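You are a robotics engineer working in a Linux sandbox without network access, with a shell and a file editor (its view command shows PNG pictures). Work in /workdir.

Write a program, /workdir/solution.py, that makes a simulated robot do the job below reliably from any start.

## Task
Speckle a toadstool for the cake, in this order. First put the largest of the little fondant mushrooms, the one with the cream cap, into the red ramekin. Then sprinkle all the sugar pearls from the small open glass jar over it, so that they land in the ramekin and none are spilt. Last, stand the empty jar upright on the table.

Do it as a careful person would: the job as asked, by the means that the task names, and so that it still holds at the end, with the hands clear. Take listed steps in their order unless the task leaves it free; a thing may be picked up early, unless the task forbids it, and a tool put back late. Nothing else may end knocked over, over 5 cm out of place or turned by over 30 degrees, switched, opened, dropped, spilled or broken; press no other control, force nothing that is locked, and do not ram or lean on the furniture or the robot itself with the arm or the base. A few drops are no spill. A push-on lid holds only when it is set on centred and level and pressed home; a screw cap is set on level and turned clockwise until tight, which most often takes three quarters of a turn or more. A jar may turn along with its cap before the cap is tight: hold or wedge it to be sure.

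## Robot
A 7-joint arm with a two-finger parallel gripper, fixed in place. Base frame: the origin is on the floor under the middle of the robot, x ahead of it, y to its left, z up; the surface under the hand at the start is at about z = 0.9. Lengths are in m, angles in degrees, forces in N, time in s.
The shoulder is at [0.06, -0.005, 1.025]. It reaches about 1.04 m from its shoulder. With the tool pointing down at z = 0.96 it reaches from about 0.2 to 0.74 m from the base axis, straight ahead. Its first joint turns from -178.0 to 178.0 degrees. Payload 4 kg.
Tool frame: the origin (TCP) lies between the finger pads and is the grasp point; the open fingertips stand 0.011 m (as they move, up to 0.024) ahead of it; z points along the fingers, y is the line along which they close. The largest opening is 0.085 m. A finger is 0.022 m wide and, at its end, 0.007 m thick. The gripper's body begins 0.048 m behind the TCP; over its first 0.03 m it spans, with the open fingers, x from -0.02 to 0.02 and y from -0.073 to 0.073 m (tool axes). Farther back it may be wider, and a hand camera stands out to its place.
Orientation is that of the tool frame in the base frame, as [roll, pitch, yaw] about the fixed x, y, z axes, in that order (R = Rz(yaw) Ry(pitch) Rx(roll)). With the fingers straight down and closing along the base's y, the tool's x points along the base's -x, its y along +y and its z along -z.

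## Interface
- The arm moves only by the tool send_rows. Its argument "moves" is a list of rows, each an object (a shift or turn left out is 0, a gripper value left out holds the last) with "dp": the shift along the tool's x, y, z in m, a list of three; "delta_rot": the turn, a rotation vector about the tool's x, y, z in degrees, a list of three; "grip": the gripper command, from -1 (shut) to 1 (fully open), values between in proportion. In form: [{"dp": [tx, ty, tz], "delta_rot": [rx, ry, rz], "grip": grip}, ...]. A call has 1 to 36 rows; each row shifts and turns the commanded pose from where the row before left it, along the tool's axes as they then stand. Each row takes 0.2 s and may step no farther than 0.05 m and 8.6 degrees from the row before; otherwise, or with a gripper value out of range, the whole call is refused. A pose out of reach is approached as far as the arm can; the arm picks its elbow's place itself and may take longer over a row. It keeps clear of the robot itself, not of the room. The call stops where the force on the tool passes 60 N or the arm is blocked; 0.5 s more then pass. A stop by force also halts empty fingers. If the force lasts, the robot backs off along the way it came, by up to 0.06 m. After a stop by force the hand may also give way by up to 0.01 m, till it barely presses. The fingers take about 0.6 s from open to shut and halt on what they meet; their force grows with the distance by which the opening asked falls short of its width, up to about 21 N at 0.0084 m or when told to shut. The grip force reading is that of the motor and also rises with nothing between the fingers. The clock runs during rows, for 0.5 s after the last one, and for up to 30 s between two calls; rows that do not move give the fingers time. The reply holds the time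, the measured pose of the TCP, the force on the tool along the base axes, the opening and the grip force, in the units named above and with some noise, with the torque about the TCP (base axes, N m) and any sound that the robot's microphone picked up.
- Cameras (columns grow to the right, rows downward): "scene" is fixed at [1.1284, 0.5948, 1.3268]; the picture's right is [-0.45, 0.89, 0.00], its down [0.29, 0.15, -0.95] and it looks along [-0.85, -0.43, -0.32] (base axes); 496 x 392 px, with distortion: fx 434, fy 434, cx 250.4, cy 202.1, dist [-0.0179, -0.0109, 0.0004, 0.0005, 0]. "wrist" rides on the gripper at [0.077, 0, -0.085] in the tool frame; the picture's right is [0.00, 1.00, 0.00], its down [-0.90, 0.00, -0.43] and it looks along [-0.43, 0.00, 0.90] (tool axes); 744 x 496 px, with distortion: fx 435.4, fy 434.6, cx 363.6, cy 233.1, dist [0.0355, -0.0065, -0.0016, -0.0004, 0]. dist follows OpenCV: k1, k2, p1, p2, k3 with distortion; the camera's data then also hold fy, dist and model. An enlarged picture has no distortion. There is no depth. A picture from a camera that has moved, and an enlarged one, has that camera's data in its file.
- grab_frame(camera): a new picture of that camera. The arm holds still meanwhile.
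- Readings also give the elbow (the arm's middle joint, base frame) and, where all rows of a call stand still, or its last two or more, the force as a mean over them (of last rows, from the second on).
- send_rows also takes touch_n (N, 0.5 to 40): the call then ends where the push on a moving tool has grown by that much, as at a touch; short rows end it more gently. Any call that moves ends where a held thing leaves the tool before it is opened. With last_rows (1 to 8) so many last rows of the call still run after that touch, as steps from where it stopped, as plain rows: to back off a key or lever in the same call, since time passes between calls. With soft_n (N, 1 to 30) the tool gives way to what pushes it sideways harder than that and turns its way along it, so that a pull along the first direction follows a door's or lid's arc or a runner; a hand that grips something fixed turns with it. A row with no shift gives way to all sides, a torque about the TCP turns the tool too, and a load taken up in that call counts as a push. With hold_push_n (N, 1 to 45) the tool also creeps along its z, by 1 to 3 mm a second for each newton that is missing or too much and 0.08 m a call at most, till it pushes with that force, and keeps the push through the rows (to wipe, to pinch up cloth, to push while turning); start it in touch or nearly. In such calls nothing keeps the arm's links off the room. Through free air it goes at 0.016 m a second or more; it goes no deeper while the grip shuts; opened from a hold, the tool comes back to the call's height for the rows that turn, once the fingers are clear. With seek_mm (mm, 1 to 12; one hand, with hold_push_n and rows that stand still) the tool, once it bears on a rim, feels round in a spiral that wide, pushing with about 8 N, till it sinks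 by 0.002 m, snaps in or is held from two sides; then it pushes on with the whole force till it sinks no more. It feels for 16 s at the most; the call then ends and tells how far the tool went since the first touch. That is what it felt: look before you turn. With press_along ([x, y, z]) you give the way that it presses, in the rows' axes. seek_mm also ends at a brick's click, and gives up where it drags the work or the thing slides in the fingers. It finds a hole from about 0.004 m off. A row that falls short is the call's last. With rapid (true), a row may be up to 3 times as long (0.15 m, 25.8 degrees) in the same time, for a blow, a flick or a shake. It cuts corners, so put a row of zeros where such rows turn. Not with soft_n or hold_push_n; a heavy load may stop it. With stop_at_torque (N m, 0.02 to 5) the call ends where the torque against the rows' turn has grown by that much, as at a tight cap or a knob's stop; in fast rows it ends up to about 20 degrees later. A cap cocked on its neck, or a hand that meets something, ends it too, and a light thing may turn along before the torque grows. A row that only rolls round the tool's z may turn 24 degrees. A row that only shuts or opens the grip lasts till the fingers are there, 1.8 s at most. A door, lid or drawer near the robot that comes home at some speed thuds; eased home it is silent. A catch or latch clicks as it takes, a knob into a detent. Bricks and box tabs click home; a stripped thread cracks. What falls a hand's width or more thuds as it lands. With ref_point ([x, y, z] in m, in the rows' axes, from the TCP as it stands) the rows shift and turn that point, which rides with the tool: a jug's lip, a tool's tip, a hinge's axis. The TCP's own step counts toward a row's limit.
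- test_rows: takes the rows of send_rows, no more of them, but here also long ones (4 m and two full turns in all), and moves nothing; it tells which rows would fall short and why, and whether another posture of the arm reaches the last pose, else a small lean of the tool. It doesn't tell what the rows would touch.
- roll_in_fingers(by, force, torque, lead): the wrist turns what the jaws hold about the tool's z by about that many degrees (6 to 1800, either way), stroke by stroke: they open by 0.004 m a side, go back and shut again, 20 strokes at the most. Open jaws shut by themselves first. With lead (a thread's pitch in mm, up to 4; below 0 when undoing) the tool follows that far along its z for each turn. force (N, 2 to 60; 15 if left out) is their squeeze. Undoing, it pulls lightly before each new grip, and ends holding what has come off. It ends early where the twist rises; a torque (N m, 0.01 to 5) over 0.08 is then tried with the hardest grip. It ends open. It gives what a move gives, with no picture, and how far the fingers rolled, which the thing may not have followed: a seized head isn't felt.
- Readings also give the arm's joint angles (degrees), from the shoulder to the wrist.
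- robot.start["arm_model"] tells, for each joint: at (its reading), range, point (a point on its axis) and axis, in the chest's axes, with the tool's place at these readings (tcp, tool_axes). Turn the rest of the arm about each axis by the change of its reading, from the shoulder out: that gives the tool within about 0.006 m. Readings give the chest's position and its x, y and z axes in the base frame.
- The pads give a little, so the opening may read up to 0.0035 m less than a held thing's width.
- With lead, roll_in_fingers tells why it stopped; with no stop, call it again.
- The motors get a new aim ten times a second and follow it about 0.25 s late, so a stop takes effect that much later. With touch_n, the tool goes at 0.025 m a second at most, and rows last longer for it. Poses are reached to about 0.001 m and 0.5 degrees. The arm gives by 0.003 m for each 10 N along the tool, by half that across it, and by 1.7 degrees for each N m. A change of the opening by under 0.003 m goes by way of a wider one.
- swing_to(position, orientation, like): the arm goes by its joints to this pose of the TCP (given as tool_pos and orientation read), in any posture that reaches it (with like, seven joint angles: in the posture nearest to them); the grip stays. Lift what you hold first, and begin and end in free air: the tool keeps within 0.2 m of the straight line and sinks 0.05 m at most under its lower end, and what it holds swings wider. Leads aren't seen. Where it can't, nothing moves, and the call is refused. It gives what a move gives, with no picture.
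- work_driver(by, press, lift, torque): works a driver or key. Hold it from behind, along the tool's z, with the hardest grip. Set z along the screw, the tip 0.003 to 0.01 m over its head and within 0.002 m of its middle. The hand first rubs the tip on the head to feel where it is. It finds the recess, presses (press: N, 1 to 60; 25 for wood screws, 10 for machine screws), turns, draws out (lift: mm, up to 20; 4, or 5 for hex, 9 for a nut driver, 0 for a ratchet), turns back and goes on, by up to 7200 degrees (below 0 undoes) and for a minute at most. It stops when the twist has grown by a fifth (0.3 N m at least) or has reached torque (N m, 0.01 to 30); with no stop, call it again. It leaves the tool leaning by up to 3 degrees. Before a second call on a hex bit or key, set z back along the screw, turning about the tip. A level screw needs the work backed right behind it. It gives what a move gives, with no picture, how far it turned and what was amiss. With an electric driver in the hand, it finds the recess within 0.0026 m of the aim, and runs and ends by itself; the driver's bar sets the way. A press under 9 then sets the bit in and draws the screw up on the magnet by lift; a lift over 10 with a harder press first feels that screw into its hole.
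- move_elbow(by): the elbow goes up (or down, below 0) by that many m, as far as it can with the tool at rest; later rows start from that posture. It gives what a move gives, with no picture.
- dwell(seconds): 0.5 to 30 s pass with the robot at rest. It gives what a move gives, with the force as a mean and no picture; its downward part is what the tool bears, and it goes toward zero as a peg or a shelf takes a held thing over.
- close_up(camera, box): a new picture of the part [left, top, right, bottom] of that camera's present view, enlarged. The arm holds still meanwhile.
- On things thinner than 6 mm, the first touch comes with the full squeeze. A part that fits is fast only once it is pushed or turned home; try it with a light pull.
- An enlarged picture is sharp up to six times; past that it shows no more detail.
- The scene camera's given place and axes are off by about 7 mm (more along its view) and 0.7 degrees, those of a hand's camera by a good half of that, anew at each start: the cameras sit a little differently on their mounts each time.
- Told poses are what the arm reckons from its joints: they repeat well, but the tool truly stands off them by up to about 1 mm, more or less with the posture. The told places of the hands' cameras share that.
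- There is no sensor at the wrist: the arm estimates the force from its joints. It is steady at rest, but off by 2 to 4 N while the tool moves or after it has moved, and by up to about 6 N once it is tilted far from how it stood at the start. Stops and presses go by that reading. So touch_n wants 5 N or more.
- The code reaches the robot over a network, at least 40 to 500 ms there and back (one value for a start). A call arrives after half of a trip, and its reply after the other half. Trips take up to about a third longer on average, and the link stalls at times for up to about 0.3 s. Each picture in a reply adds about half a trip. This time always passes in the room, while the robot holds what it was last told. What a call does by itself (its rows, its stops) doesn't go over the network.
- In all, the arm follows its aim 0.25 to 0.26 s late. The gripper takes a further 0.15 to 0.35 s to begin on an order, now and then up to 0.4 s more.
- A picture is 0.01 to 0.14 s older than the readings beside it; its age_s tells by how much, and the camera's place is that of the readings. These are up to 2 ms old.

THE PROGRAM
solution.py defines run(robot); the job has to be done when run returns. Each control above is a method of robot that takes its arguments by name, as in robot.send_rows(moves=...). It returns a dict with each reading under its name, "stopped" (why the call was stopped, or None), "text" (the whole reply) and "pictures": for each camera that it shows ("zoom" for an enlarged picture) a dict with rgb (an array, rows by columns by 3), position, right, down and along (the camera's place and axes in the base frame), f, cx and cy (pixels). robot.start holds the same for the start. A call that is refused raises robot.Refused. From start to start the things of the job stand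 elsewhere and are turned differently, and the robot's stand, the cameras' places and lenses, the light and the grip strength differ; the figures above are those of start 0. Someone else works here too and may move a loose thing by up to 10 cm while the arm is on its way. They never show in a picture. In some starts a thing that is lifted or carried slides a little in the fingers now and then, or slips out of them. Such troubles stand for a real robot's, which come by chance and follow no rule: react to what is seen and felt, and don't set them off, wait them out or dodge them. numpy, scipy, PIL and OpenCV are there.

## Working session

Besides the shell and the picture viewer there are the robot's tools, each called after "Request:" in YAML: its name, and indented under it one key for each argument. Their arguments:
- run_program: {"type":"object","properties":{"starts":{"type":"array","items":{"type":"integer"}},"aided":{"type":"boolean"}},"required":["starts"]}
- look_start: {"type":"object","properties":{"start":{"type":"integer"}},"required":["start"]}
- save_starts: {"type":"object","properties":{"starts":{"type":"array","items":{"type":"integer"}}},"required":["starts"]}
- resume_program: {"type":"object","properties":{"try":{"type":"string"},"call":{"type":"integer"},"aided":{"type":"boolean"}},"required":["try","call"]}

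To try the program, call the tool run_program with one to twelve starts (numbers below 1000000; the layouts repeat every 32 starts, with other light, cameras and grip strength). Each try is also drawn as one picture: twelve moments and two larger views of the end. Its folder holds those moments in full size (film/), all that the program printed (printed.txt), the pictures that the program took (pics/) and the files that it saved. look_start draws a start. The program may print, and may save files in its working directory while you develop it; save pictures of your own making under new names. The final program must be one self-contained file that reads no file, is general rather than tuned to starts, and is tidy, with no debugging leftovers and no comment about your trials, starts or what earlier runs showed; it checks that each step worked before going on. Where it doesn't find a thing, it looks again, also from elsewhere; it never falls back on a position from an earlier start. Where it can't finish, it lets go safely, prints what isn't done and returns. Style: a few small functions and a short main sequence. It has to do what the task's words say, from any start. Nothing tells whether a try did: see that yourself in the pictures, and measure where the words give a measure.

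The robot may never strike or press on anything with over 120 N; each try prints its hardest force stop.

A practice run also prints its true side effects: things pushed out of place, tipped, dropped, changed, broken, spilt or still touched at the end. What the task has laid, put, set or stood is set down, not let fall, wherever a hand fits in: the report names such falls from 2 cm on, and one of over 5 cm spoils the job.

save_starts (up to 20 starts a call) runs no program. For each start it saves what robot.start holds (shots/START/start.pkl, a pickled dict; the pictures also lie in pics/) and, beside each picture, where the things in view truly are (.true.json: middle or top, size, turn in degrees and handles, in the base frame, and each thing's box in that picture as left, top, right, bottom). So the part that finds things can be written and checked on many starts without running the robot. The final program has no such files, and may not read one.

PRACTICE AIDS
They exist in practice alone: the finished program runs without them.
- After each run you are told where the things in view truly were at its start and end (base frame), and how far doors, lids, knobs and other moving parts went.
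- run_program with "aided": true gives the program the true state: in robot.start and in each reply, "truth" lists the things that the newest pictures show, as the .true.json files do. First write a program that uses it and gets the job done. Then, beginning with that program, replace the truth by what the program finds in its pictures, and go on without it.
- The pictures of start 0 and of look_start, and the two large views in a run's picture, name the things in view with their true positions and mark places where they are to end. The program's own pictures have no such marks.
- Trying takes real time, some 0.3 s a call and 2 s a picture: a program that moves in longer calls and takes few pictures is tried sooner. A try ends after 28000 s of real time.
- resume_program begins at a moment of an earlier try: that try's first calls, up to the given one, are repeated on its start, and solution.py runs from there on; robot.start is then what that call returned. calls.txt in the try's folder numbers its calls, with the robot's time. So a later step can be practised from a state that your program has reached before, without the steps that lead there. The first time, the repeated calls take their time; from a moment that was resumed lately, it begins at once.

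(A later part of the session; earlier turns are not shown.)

View /workdir/m.png

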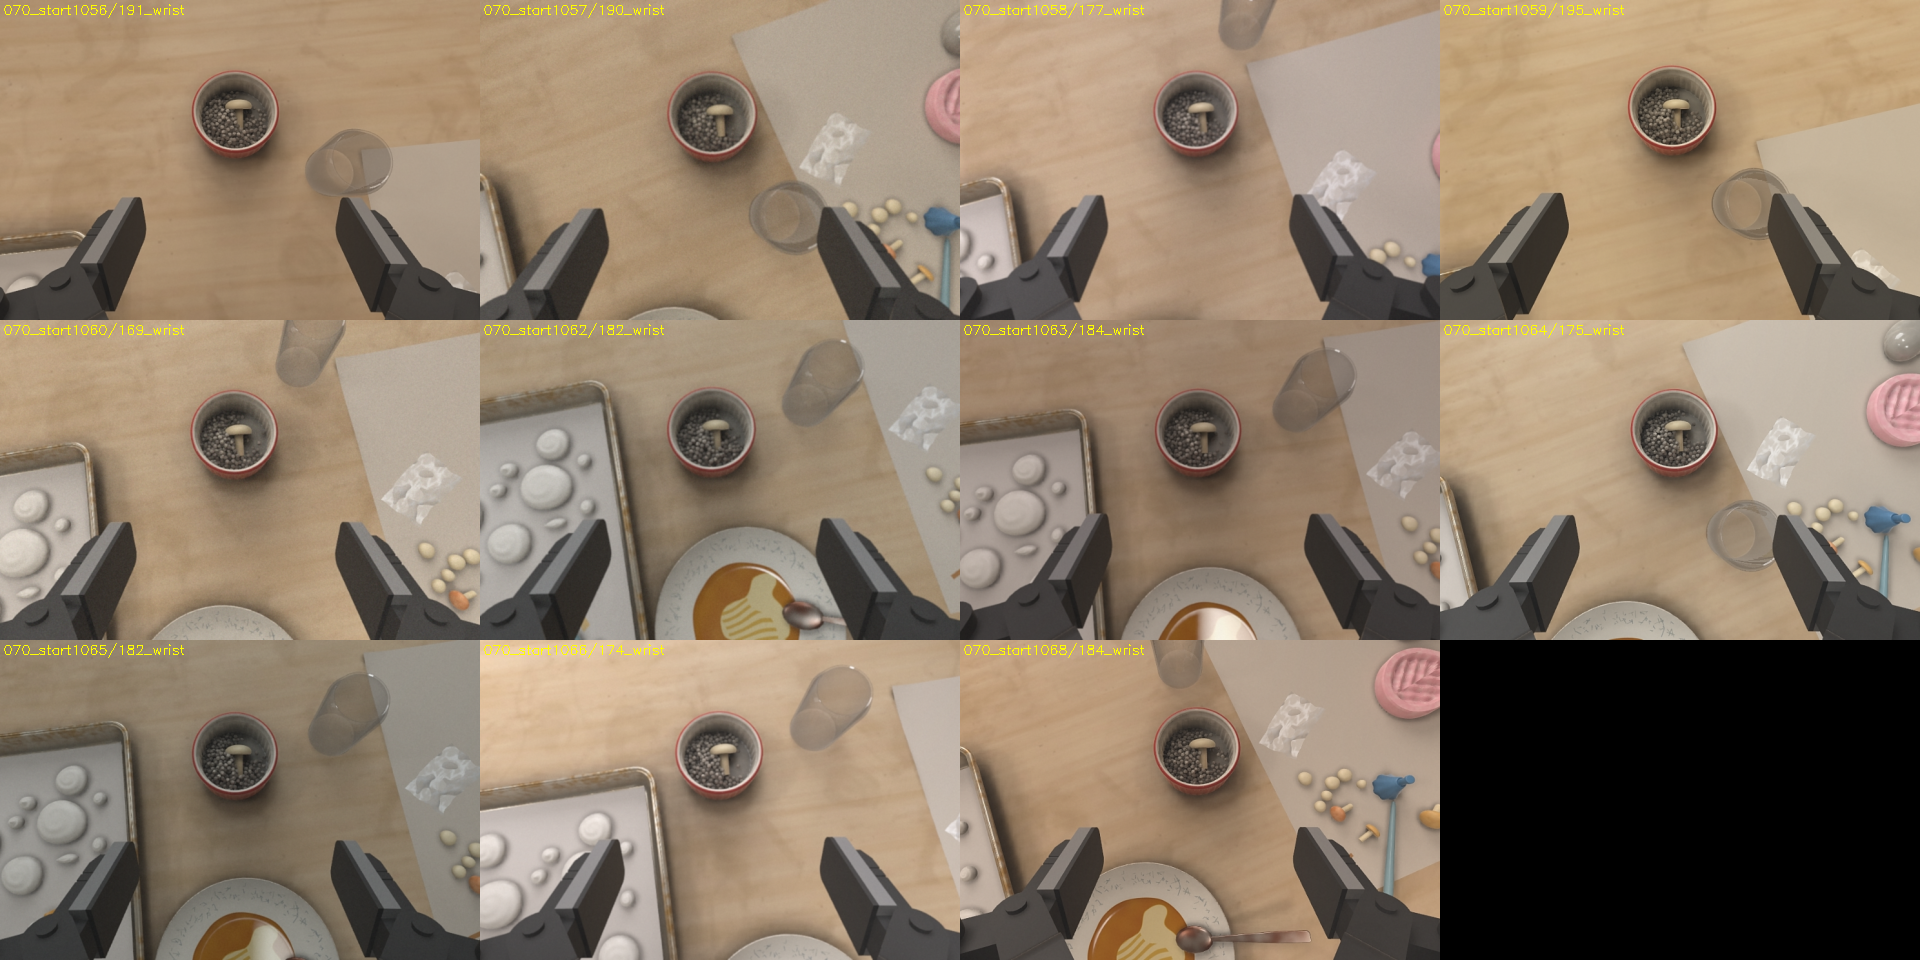

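Request:
run_program:
  starts: [1069,1070,1071,1072,1073,1074,1075,1076,1077,1078,1079,1080]
  aided: false

```text
start 1069: the program ran to its end; ended at 209 s after 145 calls; force stops 0; side effects: none; picture: runs/071_start1069/film.png
truly, at the start (base frame, m): fondant mushroom middle [0.542, 0.062, 0.913], turned -150.0 degrees; ramekin middle [0.496, 0.331, 0.923], turned 126.0 degrees; open jar of sugar pearls middle [0.317, 0.06, 0.942], turned 132.0 degrees; work table top [0.544, 0.431, 0.9], turned 135.0 degrees; yellow painted meringue drop middle [0.135, 0.341, 0.915], turned 138.0 degrees; pink painted meringue drop middle [0.182, 0.339, 0.912], turned 131.0 degrees; unpainted meringue drop middle [0.189, 0.368, 0.91], turned 137.0 degrees; meringue stem middle [0.173, 0.311, 0.909], turned 141.0 degrees; meringue stem middle [0.125, 0.379, 0.909], turned 129.0 degrees; unpainted meringue drop middle [0.225, 0.339, 0.912], turned 143.0 degrees; unpainted meringue drop middle [0.185, 0.399, 0.908], turned 130.0 degrees; unpainted meringue drop middle [0.16, 0.416, 0.912], turned 128.0 degrees; wide paintbrush middle [0.249, 0.318, 0.909], turned 63.0 degrees; unpainted meringue drop middle [0.146, 0.448, 0.914], turned 138.0 degrees; meringue stem middle [0.242, 0.391, 0.906], turned 139.0 degrees; unpainted meringue drop middle [0.26, 0.298, 0.91], turned 131.0 degrees
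truly, at the end (base frame, m): fondant mushroom middle [0.497, 0.328, 0.921], turned -139.0 degrees; ramekin middle [0.496, 0.331, 0.923], turned 126.0 degrees; open jar of sugar pearls middle [0.597, 0.259, 0.942], turned 115.0 degrees; work table top [0.544, 0.431, 0.9], turned 135.0 degrees; paint plate middle [0.376, 0.23, 0.91], turned 135.0 degrees; chocolatey teaspoon middle [0.431, 0.15, 0.924], turned 119.0 degrees; ganache lump middle [0.382, 0.16, 0.921], turned -173.0 degrees; unpainted meringue drop middle [0.26, 0.298, 0.91], turned 131.0 degrees; unpainted meringue drop middle [0.276, 0.34, 0.909], turned 146.0 degrees; unpainted meringue mushroom cap middle [0.333, 0.405, 0.91], turned 137.0 degrees; wide paintbrush middle [0.249, 0.318, 0.909], turned 63.0 degrees; unpainted meringue drop middle [0.38, 0.434, 0.909], turned 144.0 degrees; unpainted meringue drop middle [0.257, 0.384, 0.909], turned 147.0 degrees; unpainted meringue drop middle [0.225, 0.339, 0.912], turned 143.0 degrees; meringue stem middle [0.347, 0.452, 0.908], turned 137.0 degrees; unpainted meringue drop middle [0.418, 0.468, 0.909], turned 144.0 degrees
truly, parts that move: phone side button slides from 0 (shut) to 1 (open) mm: -0 at the start, -0 to -0 on the way, -0 at the end; blue plunger slides from 0 (shut) to 5 (open) mm: -0 at the start, -0 to -0 on the way, -0 at the end

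start 1070: the program ran to its end; ended at 312 s after 219 calls; force stops 0; side effects: none; picture: runs/071_start1070/film.png
truly, at the start (base frame, m): fondant mushroom middle [0.506, -0.044, 0.913], turned -150.0 degrees; ramekin middle [0.614, 0.201, 0.923], turned -39.0 degrees; open jar of sugar pearls middle [0.403, -0.197, 0.942], turned 36.0 degrees; work table top [0.509, 0.325, 0.9], turned 135.0 degrees; phone side button middle [0.466, -0.209, 0.905], slid to -0.0 (shut 0.0, open 0.001); phone middle [0.511, -0.225, 0.905], turned 128.0 degrees; fine paintbrush middle [0.49, -0.092, 0.904], turned -170.0 degrees; ganache lump middle [0.347, 0.054, 0.921], turned -173.0 degrees; chocolatey teaspoon middle [0.395, 0.044, 0.924], turned 119.0 degrees; white chocolate chunk middle [0.181, 0.038, 0.906], turned 147.0 degrees; fondant mushroom middle [0.545, -0.057, 0.907], turned 155.0 degrees; icing lump middle [0.589, -0.241, 0.906], turned 74.0 degrees; fondant mushroom middle [0.592, -0.116, 0.91], turned -21.0 degrees; icing spatula middle [0.603, -0.287, 0.907], turned 74.0 degrees; blue plunger middle [0.607, -0.064, 0.931], slid to -0.0 (shut 0.0, open 0.005); fondant mushroom middle [0.56, -0.024, 0.908], turned -39.0 degrees
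truly, at the end (base frame, m): fondant mushroom middle [0.618, 0.193, 0.921], turned -153.0 degrees; ramekin middle [0.614, 0.201, 0.923], turned -39.0 degrees; open jar of sugar pearls middle [0.545, 0.098, 0.942], turned 68.0 degrees; work table top [0.509, 0.325, 0.9], turned 135.0 degrees; chocolatey teaspoon middle [0.395, 0.044, 0.924], turned 119.0 degrees; white chocolate button middle [0.581, 0.026, 0.904], turned 135.0 degrees; cling film scrap middle [0.638, 0.061, 0.903], its own corners [[0.68, 0.077, 0.906], [0.603, 0.09, 0.901], [0.598, 0.043, 0.907], [0.671, 0.03, 0.907]], 92% lying open; paint plate middle [0.341, 0.124, 0.91], turned 135.0 degrees; white chocolate button middle [0.571, -0.003, 0.904], turned 135.0 degrees; ganache lump middle [0.347, 0.054, 0.921], turned -173.0 degrees; fondant mushroom middle [0.56, -0.024, 0.908], turned -39.0 degrees; white chocolate button middle [0.588, -0.005, 0.904], turned 135.0 degrees; white chocolate button middle [0.602, -0.015, 0.904], turned 135.0 degrees; white chocolate button middle [0.599, -0.036, 0.904], turned 135.0 degrees; fondant mushroom middle [0.545, -0.057, 0.907], turned 155.0 degrees; blue plunger middle [0.607, -0.064, 0.931], slid to -0.0 (shut 0.0, open 0.005)
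truly, parts that move: phone side button slides from 0 (shut) to 1 (open) mm: -0 at the start, -0 to -0 on the way, -0 at the end; blue plunger slides from 0 (shut) to 5 (open) mm: -0 at the start, -0 to -0 on the way, -0 at the end

start 1071: the program ran to its end; ended at 240 s after 183 calls; force stops 0; side effects: none; picture: runs/071_start1071/film.png
truly, at the start (base frame, m): fondant mushroom middle [0.577, 0.027, 0.913], turned -150.0 degrees; ramekin middle [0.653, 0.372, 0.923], turned 56.0 degrees; open jar of sugar pearls middle [0.329, 0.023, 0.942], turned 138.0 degrees; work table top [0.58, 0.396, 0.9], turned 135.0 degrees; ganache lump middle [0.418, 0.125, 0.921], turned -173.0 degrees; chocolatey teaspoon middle [0.466, 0.115, 0.924], turned 119.0 degrees; paint plate middle [0.412, 0.194, 0.91], turned 135.0 degrees; white chocolate chunk middle [0.252, 0.109, 0.906], turned 147.0 degrees; unpainted meringue drop middle [0.295, 0.263, 0.91], turned 131.0 degrees; wide paintbrush middle [0.284, 0.283, 0.909], turned 63.0 degrees; unpainted meringue drop middle [0.311, 0.305, 0.909], turned 146.0 degrees; unpainted meringue drop middle [0.261, 0.304, 0.912], turned 143.0 degrees; meringue stem middle [0.209, 0.276, 0.909], turned 141.0 degrees; fine paintbrush middle [0.561, -0.022, 0.904], turned -170.0 degrees; pink painted meringue drop middle [0.217, 0.304, 0.912], turned 131.0 degrees; unpainted meringue drop middle [0.293, 0.348, 0.909], turned 147.0 degrees
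truly, at the end (base frame, m): fondant mushroom middle [0.655, 0.37, 0.921], turned -142.0 degrees; ramekin middle [0.653, 0.372, 0.923], turned 56.0 degrees; open jar of sugar pearls middle [0.708, 0.265, 0.942], turned 106.0 degrees; work table top [0.58, 0.396, 0.9], turned 135.0 degrees; unpainted meringue mushroom cap middle [0.45, 0.473, 0.91], turned 133.0 degrees; paint plate middle [0.412, 0.194, 0.91], turned 135.0 degrees; unpainted meringue mushroom cap middle [0.368, 0.37, 0.91], turned 137.0 degrees; unpainted meringue mushroom cap middle [0.409, 0.449, 0.911], turned 139.0 degrees; chocolatey teaspoon middle [0.466, 0.115, 0.924], turned 119.0 degrees; ganache lump middle [0.418, 0.125, 0.921], turned -173.0 degrees; unpainted meringue drop middle [0.401, 0.493, 0.91], turned 145.0 degrees; cling film scrap middle [0.709, 0.132, 0.903], its own corners [[0.751, 0.147, 0.906], [0.674, 0.161, 0.901], [0.669, 0.114, 0.907], [0.742, 0.101, 0.907]], 92% lying open; white chocolate button middle [0.652, 0.096, 0.904], turned 135.0 degrees; unpainted meringue drop middle [0.311, 0.305, 0.909], turned 146.0 degrees; unpainted meringue mushroom cap middle [0.343, 0.442, 0.91], turned 125.0 degrees; unpainted meringue drop middle [0.378, 0.488, 0.91], turned 143.0 degrees
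truly, parts that move: phone side button slides from 0 (shut) to 1 (open) mm: -0 at the start, -0 to -0 on the way, -0 at the end; blue plunger slides from 0 (shut) to 5 (open) mm: -0 at the start, -0 to -0 on the way, -0 at the end

start 1072: the program ran to its end; ended at 219 s after 155 calls; force stops 0; side effects: none; picture: runs/071_start1072/film.png
truly, at the start (base frame, m): fondant mushroom middle [0.577, 0.027, 0.913], turned -150.0 degrees; ramekin middle [0.6, 0.344, 0.923], turned 62.0 degrees; open jar of sugar pearls middle [0.383, 0.003, 0.942], turned -113.0 degrees; work table top [0.58, 0.396, 0.9], turned 135.0 degrees; ganache lump middle [0.418, 0.125, 0.921], turned -173.0 degrees; chocolatey teaspoon middle [0.466, 0.115, 0.924], turned 119.0 degrees; white chocolate chunk middle [0.252, 0.109, 0.906], turned 147.0 degrees; paint plate middle [0.412, 0.194, 0.91], turned 135.0 degrees; fine paintbrush middle [0.561, -0.022, 0.904], turned -170.0 degrees; phone side button middle [0.537, -0.138, 0.905], slid to -0.0 (shut 0.0, open 0.001); fondant mushroom middle [0.615, 0.014, 0.907], turned 155.0 degrees; unpainted meringue drop middle [0.295, 0.263, 0.91], turned 131.0 degrees; fondant mushroom middle [0.631, 0.047, 0.908], turned -39.0 degrees; white chocolate button middle [0.627, 0.071, 0.904], turned 135.0 degrees; phone middle [0.581, -0.154, 0.905], turned 128.0 degrees; white chocolate button middle [0.642, 0.068, 0.904], turned 135.0 degrees
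truly, at the end (base frame, m): fondant mushroom middle [0.603, 0.341, 0.921], turned -142.0 degrees; ramekin middle [0.6, 0.344, 0.923], turned 62.0 degrees; open jar of sugar pearls middle [0.691, 0.267, 0.942], turned -125.0 degrees; work table top [0.58, 0.396, 0.9], turned 135.0 degrees; paint plate middle [0.412, 0.194, 0.91], turned 135.0 degrees; unpainted meringue drop middle [0.415, 0.399, 0.909], turned 144.0 degrees; chocolatey teaspoon middle [0.466, 0.115, 0.924], turned 119.0 degrees; unpainted meringue drop middle [0.453, 0.433, 0.909], turned 144.0 degrees; unpainted meringue mushroom cap middle [0.368, 0.37, 0.91], turned 137.0 degrees; ganache lump middle [0.418, 0.125, 0.921], turned -173.0 degrees; meringue stem middle [0.382, 0.417, 0.908], turned 137.0 degrees; unpainted meringue mushroom cap middle [0.409, 0.449, 0.911], turned 139.0 degrees; unpainted meringue drop middle [0.311, 0.305, 0.909], turned 146.0 degrees; unpainted meringue mushroom cap middle [0.45, 0.473, 0.91], turned 133.0 degrees; unpainted meringue drop middle [0.295, 0.263, 0.91], turned 131.0 degrees; wide paintbrush middle [0.284, 0.283, 0.909], turned 63.0 degrees
truly, parts that move: phone side button slides from 0 (shut) to 1 (open) mm: -0 at the start, -0 to -0 on the way, -0 at the end; blue plunger slides from 0 (shut) to 5 (open) mm: -0 at the start, -0 to -0 on the way, -0 at the end

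start 1073: the program ran to its end; ended at 249 s after 155 calls; force stops 0; side effects: none; picture: runs/071_start1073/film.png
truly, at the start (base frame, m): fondant mushroom middle [0.506, 0.027, 0.913], turned -150.0 degrees; ramekin middle [0.569, 0.282, 0.923], turned -62.0 degrees; open jar of sugar pearls middle [0.33, -0.013, 0.942], turned -68.0 degrees; phone side button middle [0.466, -0.138, 0.905], slid to -0.0 (shut 0.0, open 0.001); phone middle [0.511, -0.154, 0.905], turned 128.0 degrees; fine paintbrush middle [0.49, -0.022, 0.904], turned -170.0 degrees; icing lump middle [0.589, -0.17, 0.906], turned 74.0 degrees; ganache lump middle [0.347, 0.125, 0.921], turned -173.0 degrees; fondant mushroom middle [0.545, 0.014, 0.907], turned 155.0 degrees; fondant mushroom middle [0.592, -0.045, 0.91], turned -21.0 degrees; chocolatey teaspoon middle [0.395, 0.115, 0.924], turned 119.0 degrees; icing spatula middle [0.603, -0.217, 0.907], turned 74.0 degrees; blue plunger middle [0.607, 0.007, 0.931], slid to -0.0 (shut 0.0, open 0.005); fondant mushroom middle [0.56, 0.047, 0.908], turned -39.0 degrees; flower plunger mould middle [0.607, 0.007, 0.913], turned 135.0 degrees; white chocolate button middle [0.556, 0.071, 0.904], turned 135.0 degrees
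truly, at the end (base frame, m): fondant mushroom middle [0.571, 0.28, 0.921], turned -146.0 degrees; ramekin middle [0.569, 0.282, 0.923], turned -62.0 degrees; open jar of sugar pearls middle [0.688, 0.316, 0.942], turned -72.0 degrees; work table top [0.509, 0.396, 0.9], turned 135.0 degrees; chocolatey teaspoon middle [0.395, 0.115, 0.924], turned 119.0 degrees; paint plate middle [0.341, 0.194, 0.91], turned 135.0 degrees; ganache lump middle [0.347, 0.125, 0.921], turned -173.0 degrees; white chocolate button middle [0.581, 0.096, 0.904], turned 135.0 degrees; white chocolate button middle [0.556, 0.071, 0.904], turned 135.0 degrees; white chocolate button middle [0.571, 0.068, 0.904], turned 135.0 degrees; cling film scrap middle [0.638, 0.132, 0.903], its own corners [[0.68, 0.147, 0.906], [0.603, 0.161, 0.901], [0.598, 0.114, 0.907], [0.671, 0.101, 0.907]], 92% lying open; fondant mushroom middle [0.56, 0.047, 0.908], turned -39.0 degrees; white chocolate button middle [0.588, 0.066, 0.904], turned 135.0 degrees; unpainted meringue drop middle [0.344, 0.399, 0.909], turned 144.0 degrees; white chocolate button middle [0.602, 0.055, 0.904], turned 135.0 degrees; unpainted meringue drop middle [0.383, 0.433, 0.909], turned 144.0 degrees
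truly, parts that move: phone side button slides from 0 (shut) to 1 (open) mm: -0 at the start, -0 to -0 on the way, -0 at the end; blue plunger slides from 0 (shut) to 5 (open) mm: -0 at the start, -0 to -0 on the way, -0 at the end

start 1074: the program ran to its end; ended at 271 s after 161 calls; force stops 0; side effects: none; picture: runs/071_start1074/film.png
truly, at the start (base frame, m): fondant mushroom middle [0.542, 0.062, 0.913], turned -150.0 degrees; ramekin middle [0.698, 0.358, 0.923], turned -173.0 degrees; open jar of sugar pearls middle [0.332, 0.03, 0.942], turned -162.0 degrees; work table top [0.544, 0.431, 0.9], turned 135.0 degrees; chocolatey teaspoon middle [0.431, 0.15, 0.924], turned 119.0 degrees; ganache lump middle [0.382, 0.16, 0.921], turned -173.0 degrees; paint plate middle [0.376, 0.23, 0.91], turned 135.0 degrees; white chocolate button middle [0.591, 0.106, 0.904], turned 135.0 degrees; fondant mushroom middle [0.595, 0.083, 0.908], turned -39.0 degrees; fine paintbrush middle [0.526, 0.014, 0.904], turned -170.0 degrees; white chocolate button middle [0.606, 0.103, 0.904], turned 135.0 degrees; white chocolate button middle [0.617, 0.132, 0.904], turned 135.0 degrees; fondant mushroom middle [0.58, 0.049, 0.907], turned 155.0 degrees; white chocolate chunk middle [0.216, 0.144, 0.906], turned 147.0 degrees; white chocolate button middle [0.623, 0.101, 0.904], turned 135.0 degrees; blue plunger middle [0.642, 0.042, 0.931], slid to -0.0 (shut 0.0, open 0.005)
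truly, at the end (base frame, m): fondant mushroom middle [0.703, 0.353, 0.921], turned -146.0 degrees; ramekin middle [0.698, 0.358, 0.923], turned -173.0 degrees; open jar of sugar pearls middle [0.631, 0.255, 0.942], turned -168.0 degrees; cling film scrap middle [0.673, 0.167, 0.903], its own corners [[0.715, 0.184, 0.905], [0.637, 0.194, 0.902], [0.635, 0.146, 0.906], [0.708, 0.138, 0.907]], 92% lying open; white chocolate button middle [0.617, 0.132, 0.904], turned 135.0 degrees; white chocolate button middle [0.591, 0.106, 0.904], turned 135.0 degrees; white chocolate button middle [0.606, 0.103, 0.904], turned 135.0 degrees; white chocolate button middle [0.623, 0.101, 0.904], turned 135.0 degrees; chocolatey teaspoon middle [0.431, 0.15, 0.924], turned 119.0 degrees; fondant mushroom middle [0.595, 0.083, 0.908], turned -39.0 degrees; white chocolate button middle [0.638, 0.091, 0.904], turned 135.0 degrees; paint plate middle [0.376, 0.23, 0.91], turned 135.0 degrees; unpainted meringue drop middle [0.418, 0.468, 0.909], turned 144.0 degrees; blue plunger middle [0.642, 0.042, 0.931], slid to -0.0 (shut 0.0, open 0.005); ganache lump middle [0.382, 0.16, 0.921], turned -173.0 degrees; fondant mushroom middle [0.58, 0.049, 0.907], turned 155.0 degrees
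truly, parts that move: blue plunger slides from 0 (shut) to 5 (open) mm: -0 at the start, -0 to -0 on the way, -0 at the end; phone side button slides from 0 (shut) to 1 (open) mm: -0 at the start, -0 to -0 on the way, -0 at the end

start 1075: the program ran to its end; ended at 252 s after 145 calls; force stops 0; side effects: none; picture: runs/071_start1075/film.png
truly, at the start (base frame, m): fondant mushroom middle [0.542, 0.062, 0.913], turned -150.0 degrees; ramekin middle [0.576, 0.342, 0.923], turned 78.0 degrees; open jar of sugar pearls middle [0.346, 0.016, 0.942], turned -21.0 degrees; phone side button middle [0.502, -0.103, 0.905], slid to -0.0 (shut 0.0, open 0.001); fine paintbrush middle [0.526, 0.014, 0.904], turned -170.0 degrees; ganache lump middle [0.382, 0.16, 0.921], turned -173.0 degrees; phone middle [0.546, -0.118, 0.905], turned 128.0 degrees; chocolatey teaspoon middle [0.431, 0.15, 0.924], turned 119.0 degrees; fondant mushroom middle [0.58, 0.049, 0.907], turned 155.0 degrees; white chocolate chunk middle [0.216, 0.144, 0.906], turned 147.0 degrees; fondant mushroom middle [0.628, -0.01, 0.91], turned -21.0 degrees; fondant mushroom middle [0.595, 0.083, 0.908], turned -39.0 degrees; blue plunger middle [0.642, 0.042, 0.931], slid to -0.0 (shut 0.0, open 0.005); white chocolate button middle [0.591, 0.106, 0.904], turned 135.0 degrees; icing lump middle [0.624, -0.135, 0.906], turned 74.0 degrees; paint plate middle [0.376, 0.23, 0.91], turned 135.0 degrees
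truly, at the end (base frame, m): fondant mushroom middle [0.579, 0.337, 0.921], turned -140.0 degrees; ramekin middle [0.576, 0.342, 0.923], turned 78.0 degrees; open jar of sugar pearls middle [0.701, 0.33, 0.942], turned -47.0 degrees; work table top [0.544, 0.431, 0.9], turned 135.0 degrees; chocolatey teaspoon middle [0.431, 0.15, 0.924], turned 119.0 degrees; paint plate middle [0.376, 0.23, 0.91], turned 135.0 degrees; ganache lump middle [0.382, 0.16, 0.921], turned -173.0 degrees; unpainted meringue drop middle [0.38, 0.434, 0.909], turned 144.0 degrees; unpainted meringue mushroom cap middle [0.333, 0.405, 0.91], turned 137.0 degrees; unpainted meringue drop middle [0.418, 0.468, 0.909], turned 144.0 degrees; white chocolate button middle [0.617, 0.132, 0.904], turned 135.0 degrees; white chocolate button middle [0.591, 0.106, 0.904], turned 135.0 degrees; unpainted meringue drop middle [0.276, 0.34, 0.909], turned 146.0 degrees; meringue stem middle [0.347, 0.452, 0.908], turned 137.0 degrees; white chocolate button middle [0.606, 0.103, 0.904], turned 135.0 degrees; fondant mushroom middle [0.595, 0.083, 0.908], turned -39.0 degrees
truly, parts that move: phone side button slides from 0 (shut) to 1 (open) mm: -0 at the start, -0 to -0 on the way, -0 at the end; blue plunger slides from 0 (shut) to 5 (open) mm: -0 at the start, -0 to -0 on the way, -0 at the end

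start 1076: the program ran to its end; ended at 226 s after 170 calls; force stops 0; side effects: none; picture: runs/071_start1076/film.png
truly, at the start (base frame, m): fondant mushroom middle [0.577, 0.027, 0.913], turned -150.0 degrees; ramekin middle [0.536, 0.341, 0.923], turned 17.0 degrees; open jar of sugar pearls middle [0.31, 0.04, 0.942], turned 38.0 degrees; work table top [0.58, 0.396, 0.9], turned 135.0 degrees; paint plate middle [0.412, 0.194, 0.91], turned 135.0 degrees; ganache lump middle [0.418, 0.125, 0.921], turned -173.0 degrees; chocolatey teaspoon middle [0.466, 0.115, 0.924], turned 119.0 degrees; unpainted meringue drop middle [0.295, 0.263, 0.91], turned 131.0 degrees; unpainted meringue drop middle [0.311, 0.305, 0.909], turned 146.0 degrees; wide paintbrush middle [0.284, 0.283, 0.909], turned 63.0 degrees; unpainted meringue mushroom cap middle [0.368, 0.37, 0.91], turned 137.0 degrees; unpainted meringue drop middle [0.261, 0.304, 0.912], turned 143.0 degrees; unpainted meringue drop middle [0.293, 0.348, 0.909], turned 147.0 degrees; unpainted meringue drop middle [0.415, 0.399, 0.909], turned 144.0 degrees; white chocolate chunk middle [0.252, 0.109, 0.906], turned 147.0 degrees; unpainted meringue drop middle [0.313, 0.394, 0.908], turned 129.0 degrees
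truly, at the end (base frame, m): fondant mushroom middle [0.54, 0.336, 0.921], turned -138.0 degrees; ramekin middle [0.536, 0.341, 0.923], turned 17.0 degrees; open jar of sugar pearls middle [0.638, 0.272, 0.942], turned 16.0 degrees; work table top [0.58, 0.396, 0.9], turned 135.0 degrees; paint plate middle [0.412, 0.194, 0.91], turned 135.0 degrees; unpainted meringue mushroom cap middle [0.368, 0.37, 0.91], turned 137.0 degrees; unpainted meringue drop middle [0.415, 0.399, 0.909], turned 144.0 degrees; chocolatey teaspoon middle [0.466, 0.115, 0.924], turned 119.0 degrees; unpainted meringue drop middle [0.311, 0.305, 0.909], turned 146.0 degrees; ganache lump middle [0.418, 0.125, 0.921], turned -173.0 degrees; meringue stem middle [0.382, 0.417, 0.908], turned 137.0 degrees; unpainted meringue drop middle [0.295, 0.263, 0.91], turned 131.0 degrees; unpainted meringue drop middle [0.453, 0.433, 0.909], turned 144.0 degrees; wide paintbrush middle [0.284, 0.283, 0.909], turned 63.0 degrees; unpainted meringue mushroom cap middle [0.409, 0.449, 0.911], turned 139.0 degrees; unpainted meringue drop middle [0.261, 0.304, 0.912], turned 143.0 degrees
truly, parts that move: phone side button slides from 0 (shut) to 1 (open) mm: -0 at the start, -0 to -0 on the way, -0 at the end; blue plunger slides from 0 (shut) to 5 (open) mm: -0 at the start, -0 to -0 on the way, -0 at the end

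start 1077: the program ran to its end; ended at 224 s after 155 calls; force stops 0; side effects: none; picture: runs/071_start1077/film.png
truly, at the start (base frame, m): fondant mushroom middle [0.506, 0.098, 0.913], turned -150.0 degrees; ramekin middle [0.518, 0.481, 0.923], turned -111.0 degrees; open jar of sugar pearls middle [0.313, 0.034, 0.942], turned 118.0 degrees; work table top [0.509, 0.467, 0.9], turned 135.0 degrees; ganache lump middle [0.347, 0.196, 0.921], turned -173.0 degrees; chocolatey teaspoon middle [0.395, 0.185, 0.924], turned 119.0 degrees; fine paintbrush middle [0.49, 0.049, 0.904], turned -170.0 degrees; paint plate middle [0.341, 0.265, 0.91], turned 135.0 degrees; fondant mushroom middle [0.545, 0.085, 0.907], turned 155.0 degrees; fondant mushroom middle [0.56, 0.118, 0.908], turned -39.0 degrees; white chocolate chunk middle [0.181, 0.179, 0.906], turned 147.0 degrees; phone side button middle [0.466, -0.067, 0.905], slid to -0.0 (shut 0.0, open 0.001); white chocolate button middle [0.556, 0.141, 0.904], turned 135.0 degrees; blue plunger middle [0.607, 0.078, 0.931], slid to -0.0 (shut 0.0, open 0.005); white chocolate button middle [0.571, 0.138, 0.904], turned 135.0 degrees; white chocolate button middle [0.581, 0.167, 0.904], turned 135.0 degrees
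truly, at the end (base frame, m): fondant mushroom middle [0.52, 0.478, 0.921], turned -127.0 degrees; ramekin middle [0.518, 0.481, 0.923], turned -111.0 degrees; open jar of sugar pearls middle [0.628, 0.431, 0.942], turned 103.0 degrees; work table top [0.509, 0.467, 0.9], turned 135.0 degrees; unpainted meringue drop middle [0.383, 0.504, 0.909], turned 144.0 degrees; unpainted meringue mushroom cap middle [0.297, 0.44, 0.91], turned 137.0 degrees; unpainted meringue mushroom cap middle [0.38, 0.544, 0.91], turned 133.0 degrees; unpainted meringue mushroom cap middle [0.338, 0.52, 0.911], turned 139.0 degrees; paint plate middle [0.341, 0.265, 0.91], turned 135.0 degrees; chocolatey teaspoon middle [0.395, 0.185, 0.924], turned 119.0 degrees; unpainted meringue drop middle [0.331, 0.564, 0.91], turned 145.0 degrees; unpainted meringue mushroom cap middle [0.273, 0.513, 0.91], turned 125.0 degrees; unpainted meringue drop middle [0.241, 0.375, 0.909], turned 146.0 degrees; unpainted meringue drop middle [0.308, 0.559, 0.91], turned 143.0 degrees; ganache lump middle [0.347, 0.196, 0.921], turned -173.0 degrees; wide paintbrush middle [0.214, 0.353, 0.909], turned 63.0 degrees
truly, parts that move: phone side button slides from 0 (shut) to 1 (open) mm: -0 at the start, -0 to -0 on the way, -0 at the end; blue plunger slides from 0 (shut) to 5 (open) mm: -0 at the start, -0 to -0 on the way, -0 at the end

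start 1078: the program ran to its end; ended at 201 s after 151 calls; force stops 0; side effects: none; picture: runs/071_start1078/film.png
truly, at the start (base frame, m): fondant mushroom middle [0.506, 0.098, 0.913], turned -150.0 degrees; ramekin middle [0.669, 0.424, 0.923], turned -8.0 degrees; open jar of sugar pearls middle [0.27, 0.089, 0.942], turned -53.0 degrees; work table top [0.509, 0.467, 0.9], turned 135.0 degrees; unpainted meringue drop middle [0.224, 0.334, 0.91], turned 131.0 degrees; wide paintbrush middle [0.214, 0.353, 0.909], turned 63.0 degrees; unpainted meringue drop middle [0.19, 0.374, 0.912], turned 143.0 degrees; unpainted meringue drop middle [0.241, 0.375, 0.909], turned 146.0 degrees; meringue stem middle [0.138, 0.346, 0.909], turned 141.0 degrees; pink painted meringue drop middle [0.146, 0.375, 0.912], turned 131.0 degrees; unpainted meringue drop middle [0.153, 0.404, 0.91], turned 137.0 degrees; unpainted meringue drop middle [0.222, 0.419, 0.909], turned 147.0 degrees; yellow painted meringue drop middle [0.1, 0.376, 0.915], turned 138.0 degrees; meringue stem middle [0.206, 0.427, 0.906], turned 139.0 degrees; unpainted meringue drop middle [0.149, 0.434, 0.908], turned 130.0 degrees; white chocolate chunk middle [0.181, 0.179, 0.906], turned 147.0 degrees
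truly, at the end (base frame, m): fondant mushroom middle [0.673, 0.423, 0.921], turned -139.0 degrees; ramekin middle [0.669, 0.424, 0.923], turned -8.0 degrees; open jar of sugar pearls middle [0.616, 0.312, 0.942], turned -87.0 degrees; work table top [0.509, 0.467, 0.9], turned 135.0 degrees; cling film scrap middle [0.638, 0.202, 0.903], its own corners [[0.68, 0.218, 0.906], [0.603, 0.232, 0.901], [0.598, 0.185, 0.907], [0.671, 0.172, 0.907]], 92% lying open; white chocolate button middle [0.581, 0.167, 0.904], turned 135.0 degrees; white chocolate button middle [0.588, 0.137, 0.904], turned 135.0 degrees; unpainted meringue drop middle [0.383, 0.504, 0.909], turned 144.0 degrees; chocolatey teaspoon middle [0.395, 0.185, 0.924], turned 119.0 degrees; fondant mushroom middle [0.56, 0.118, 0.908], turned -39.0 degrees; paint plate middle [0.341, 0.265, 0.91], turned 135.0 degrees; unpainted meringue drop middle [0.344, 0.469, 0.909], turned 144.0 degrees; unpainted meringue mushroom cap middle [0.38, 0.544, 0.91], turned 133.0 degrees; ganache lump middle [0.347, 0.196, 0.921], turned -173.0 degrees; fondant mushroom middle [0.545, 0.085, 0.907], turned 155.0 degrees; baking paper sheet middle [0.706, 0.115, 0.9], its own corners [[0.955, 0.134, 0.9], [0.725, 0.364, 0.904], [0.456, 0.096, 0.9], [0.687, -0.135, 0.9]], 100% lying open
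truly, parts that move: phone side button slides from 0 (shut) to 1 (open) mm: -0 at the start, -0 to -0 on the way, -0 at the end; blue plunger slides from 0 (shut) to 5 (open) mm: -0 at the start, -0 to -0 on the way, -0 at the end

start 1079: the program ran to its end; ended at 250 s after 153 calls; force stops 0; side effects: none; picture: runs/071_start1079/film.png
truly, at the start (base frame, m): fondant mushroom middle [0.506, 0.027, 0.913], turned -150.0 degrees; ramekin middle [0.643, 0.437, 0.923], turned 170.0 degrees; open jar of sugar pearls middle [0.296, 0.027, 0.942], turned -119.0 degrees; work table top [0.509, 0.396, 0.9], turned 135.0 degrees; unpainted meringue drop middle [0.19, 0.304, 0.912], turned 143.0 degrees; unpainted meringue drop middle [0.153, 0.333, 0.91], turned 137.0 degrees; pink painted meringue drop middle [0.146, 0.304, 0.912], turned 131.0 degrees; wide paintbrush middle [0.214, 0.283, 0.909], turned 63.0 degrees; unpainted meringue drop middle [0.222, 0.348, 0.909], turned 147.0 degrees; meringue stem middle [0.206, 0.356, 0.906], turned 139.0 degrees; unpainted meringue drop middle [0.149, 0.363, 0.908], turned 130.0 degrees; unpainted meringue drop middle [0.241, 0.305, 0.909], turned 146.0 degrees; meringue stem middle [0.138, 0.276, 0.909], turned 141.0 degrees; unpainted meringue drop middle [0.209, 0.404, 0.912], turned 123.0 degrees; unpainted meringue drop middle [0.224, 0.263, 0.91], turned 131.0 degrees; unpainted meringue drop middle [0.124, 0.38, 0.912], turned 128.0 degrees
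truly, at the end (base frame, m): fondant mushroom middle [0.647, 0.435, 0.921], turned -137.0 degrees; ramekin middle [0.643, 0.437, 0.923], turned 170.0 degrees; open jar of sugar pearls middle [0.741, 0.361, 0.942], turned -152.0 degrees; work table top [0.509, 0.396, 0.9], turned 135.0 degrees; unpainted meringue mushroom cap middle [0.38, 0.473, 0.91], turned 133.0 degrees; unpainted meringue mushroom cap middle [0.338, 0.449, 0.911], turned 139.0 degrees; unpainted meringue drop middle [0.331, 0.493, 0.91], turned 145.0 degrees; unpainted meringue mushroom cap middle [0.297, 0.37, 0.91], turned 137.0 degrees; cling film scrap middle [0.638, 0.132, 0.903], its own corners [[0.68, 0.147, 0.906], [0.603, 0.161, 0.901], [0.598, 0.114, 0.907], [0.671, 0.101, 0.907]], 92% lying open; paint plate middle [0.341, 0.194, 0.91], turned 135.0 degrees; white chocolate button middle [0.581, 0.096, 0.904], turned 135.0 degrees; chocolatey teaspoon middle [0.395, 0.115, 0.924], turned 119.0 degrees; unpainted meringue mushroom cap middle [0.273, 0.442, 0.91], turned 125.0 degrees; white chocolate button middle [0.556, 0.071, 0.904], turned 135.0 degrees; white chocolate button middle [0.571, 0.068, 0.904], turned 135.0 degrees; white chocolate button middle [0.588, 0.066, 0.904], turned 135.0 degrees
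truly, parts that move: phone side button slides from 0 (shut) to 1 (open) mm: -0 at the start, -0 to -0 on the way, -0 at the end; blue plunger slides from 0 (shut) to 5 (open) mm: -0 at the start, -0 to -0 on the way, -0 at the end

start 1080: the program ran to its end; ended at 225 s after 157 calls; force stops 0; side effects: none; picture: runs/071_start1080/film.png
truly, at the start (base frame, m): fondant mushroom middle [0.471, -0.009, 0.913], turned -150.0 degrees; ramekin middle [0.472, 0.275, 0.923], turned 167.0 degrees; open jar of sugar pearls middle [0.295, -0.023, 0.942], turned 125.0 degrees; work table top [0.474, 0.361, 0.9], turned 135.0 degrees; paint plate middle [0.306, 0.159, 0.91], turned 135.0 degrees; chocolatey teaspoon middle [0.36, 0.079, 0.924], turned 119.0 degrees; ganache lump middle [0.312, 0.089, 0.921], turned -173.0 degrees; unpainted meringue drop middle [0.205, 0.269, 0.909], turned 146.0 degrees; wide paintbrush middle [0.178, 0.247, 0.909], turned 63.0 degrees; unpainted meringue mushroom cap middle [0.262, 0.334, 0.91], turned 137.0 degrees; unpainted meringue drop middle [0.309, 0.363, 0.909], turned 144.0 degrees; unpainted meringue drop middle [0.155, 0.268, 0.912], turned 143.0 degrees; unpainted meringue drop middle [0.187, 0.313, 0.909], turned 147.0 degrees; meringue stem middle [0.276, 0.381, 0.908], turned 137.0 degrees; unpainted meringue drop middle [0.347, 0.397, 0.909], turned 144.0 degrees; white chocolate chunk middle [0.146, 0.073, 0.906], turned 147.0 degrees
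truly, at the end (base frame, m): fondant mushroom middle [0.472, 0.27, 0.921], turned -141.0 degrees; ramekin middle [0.472, 0.275, 0.923], turned 167.0 degrees; open jar of sugar pearls middle [0.569, 0.207, 0.942], turned 122.0 degrees; work table top [0.474, 0.361, 0.9], turned 135.0 degrees; paint plate middle [0.306, 0.159, 0.91], turned 135.0 degrees; chocolatey teaspoon middle [0.36, 0.079, 0.924], turned 119.0 degrees; ganache lump middle [0.312, 0.089, 0.921], turned -173.0 degrees; unpainted meringue drop middle [0.309, 0.363, 0.909], turned 144.0 degrees; unpainted meringue mushroom cap middle [0.262, 0.334, 0.91], turned 137.0 degrees; unpainted meringue drop middle [0.205, 0.269, 0.909], turned 146.0 degrees; unpainted meringue drop middle [0.347, 0.397, 0.909], turned 144.0 degrees; meringue stem middle [0.276, 0.381, 0.908], turned 137.0 degrees; wide paintbrush middle [0.178, 0.247, 0.909], turned 63.0 degrees; unpainted meringue mushroom cap middle [0.303, 0.414, 0.911], turned 139.0 degrees; unpainted meringue drop middle [0.187, 0.313, 0.909], turned 147.0 degrees; unpainted meringue mushroom cap middle [0.344, 0.438, 0.91], turned 133.0 degrees
truly, parts that move: phone side button slides from 0 (shut) to 1 (open) mm: -0 at the start, -0 to -0 on the way, -0 at the end; blue plunger slides from 0 (shut) to 5 (open) mm: -0 at the start, -0 to -0 on the way, -0 at the end
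```

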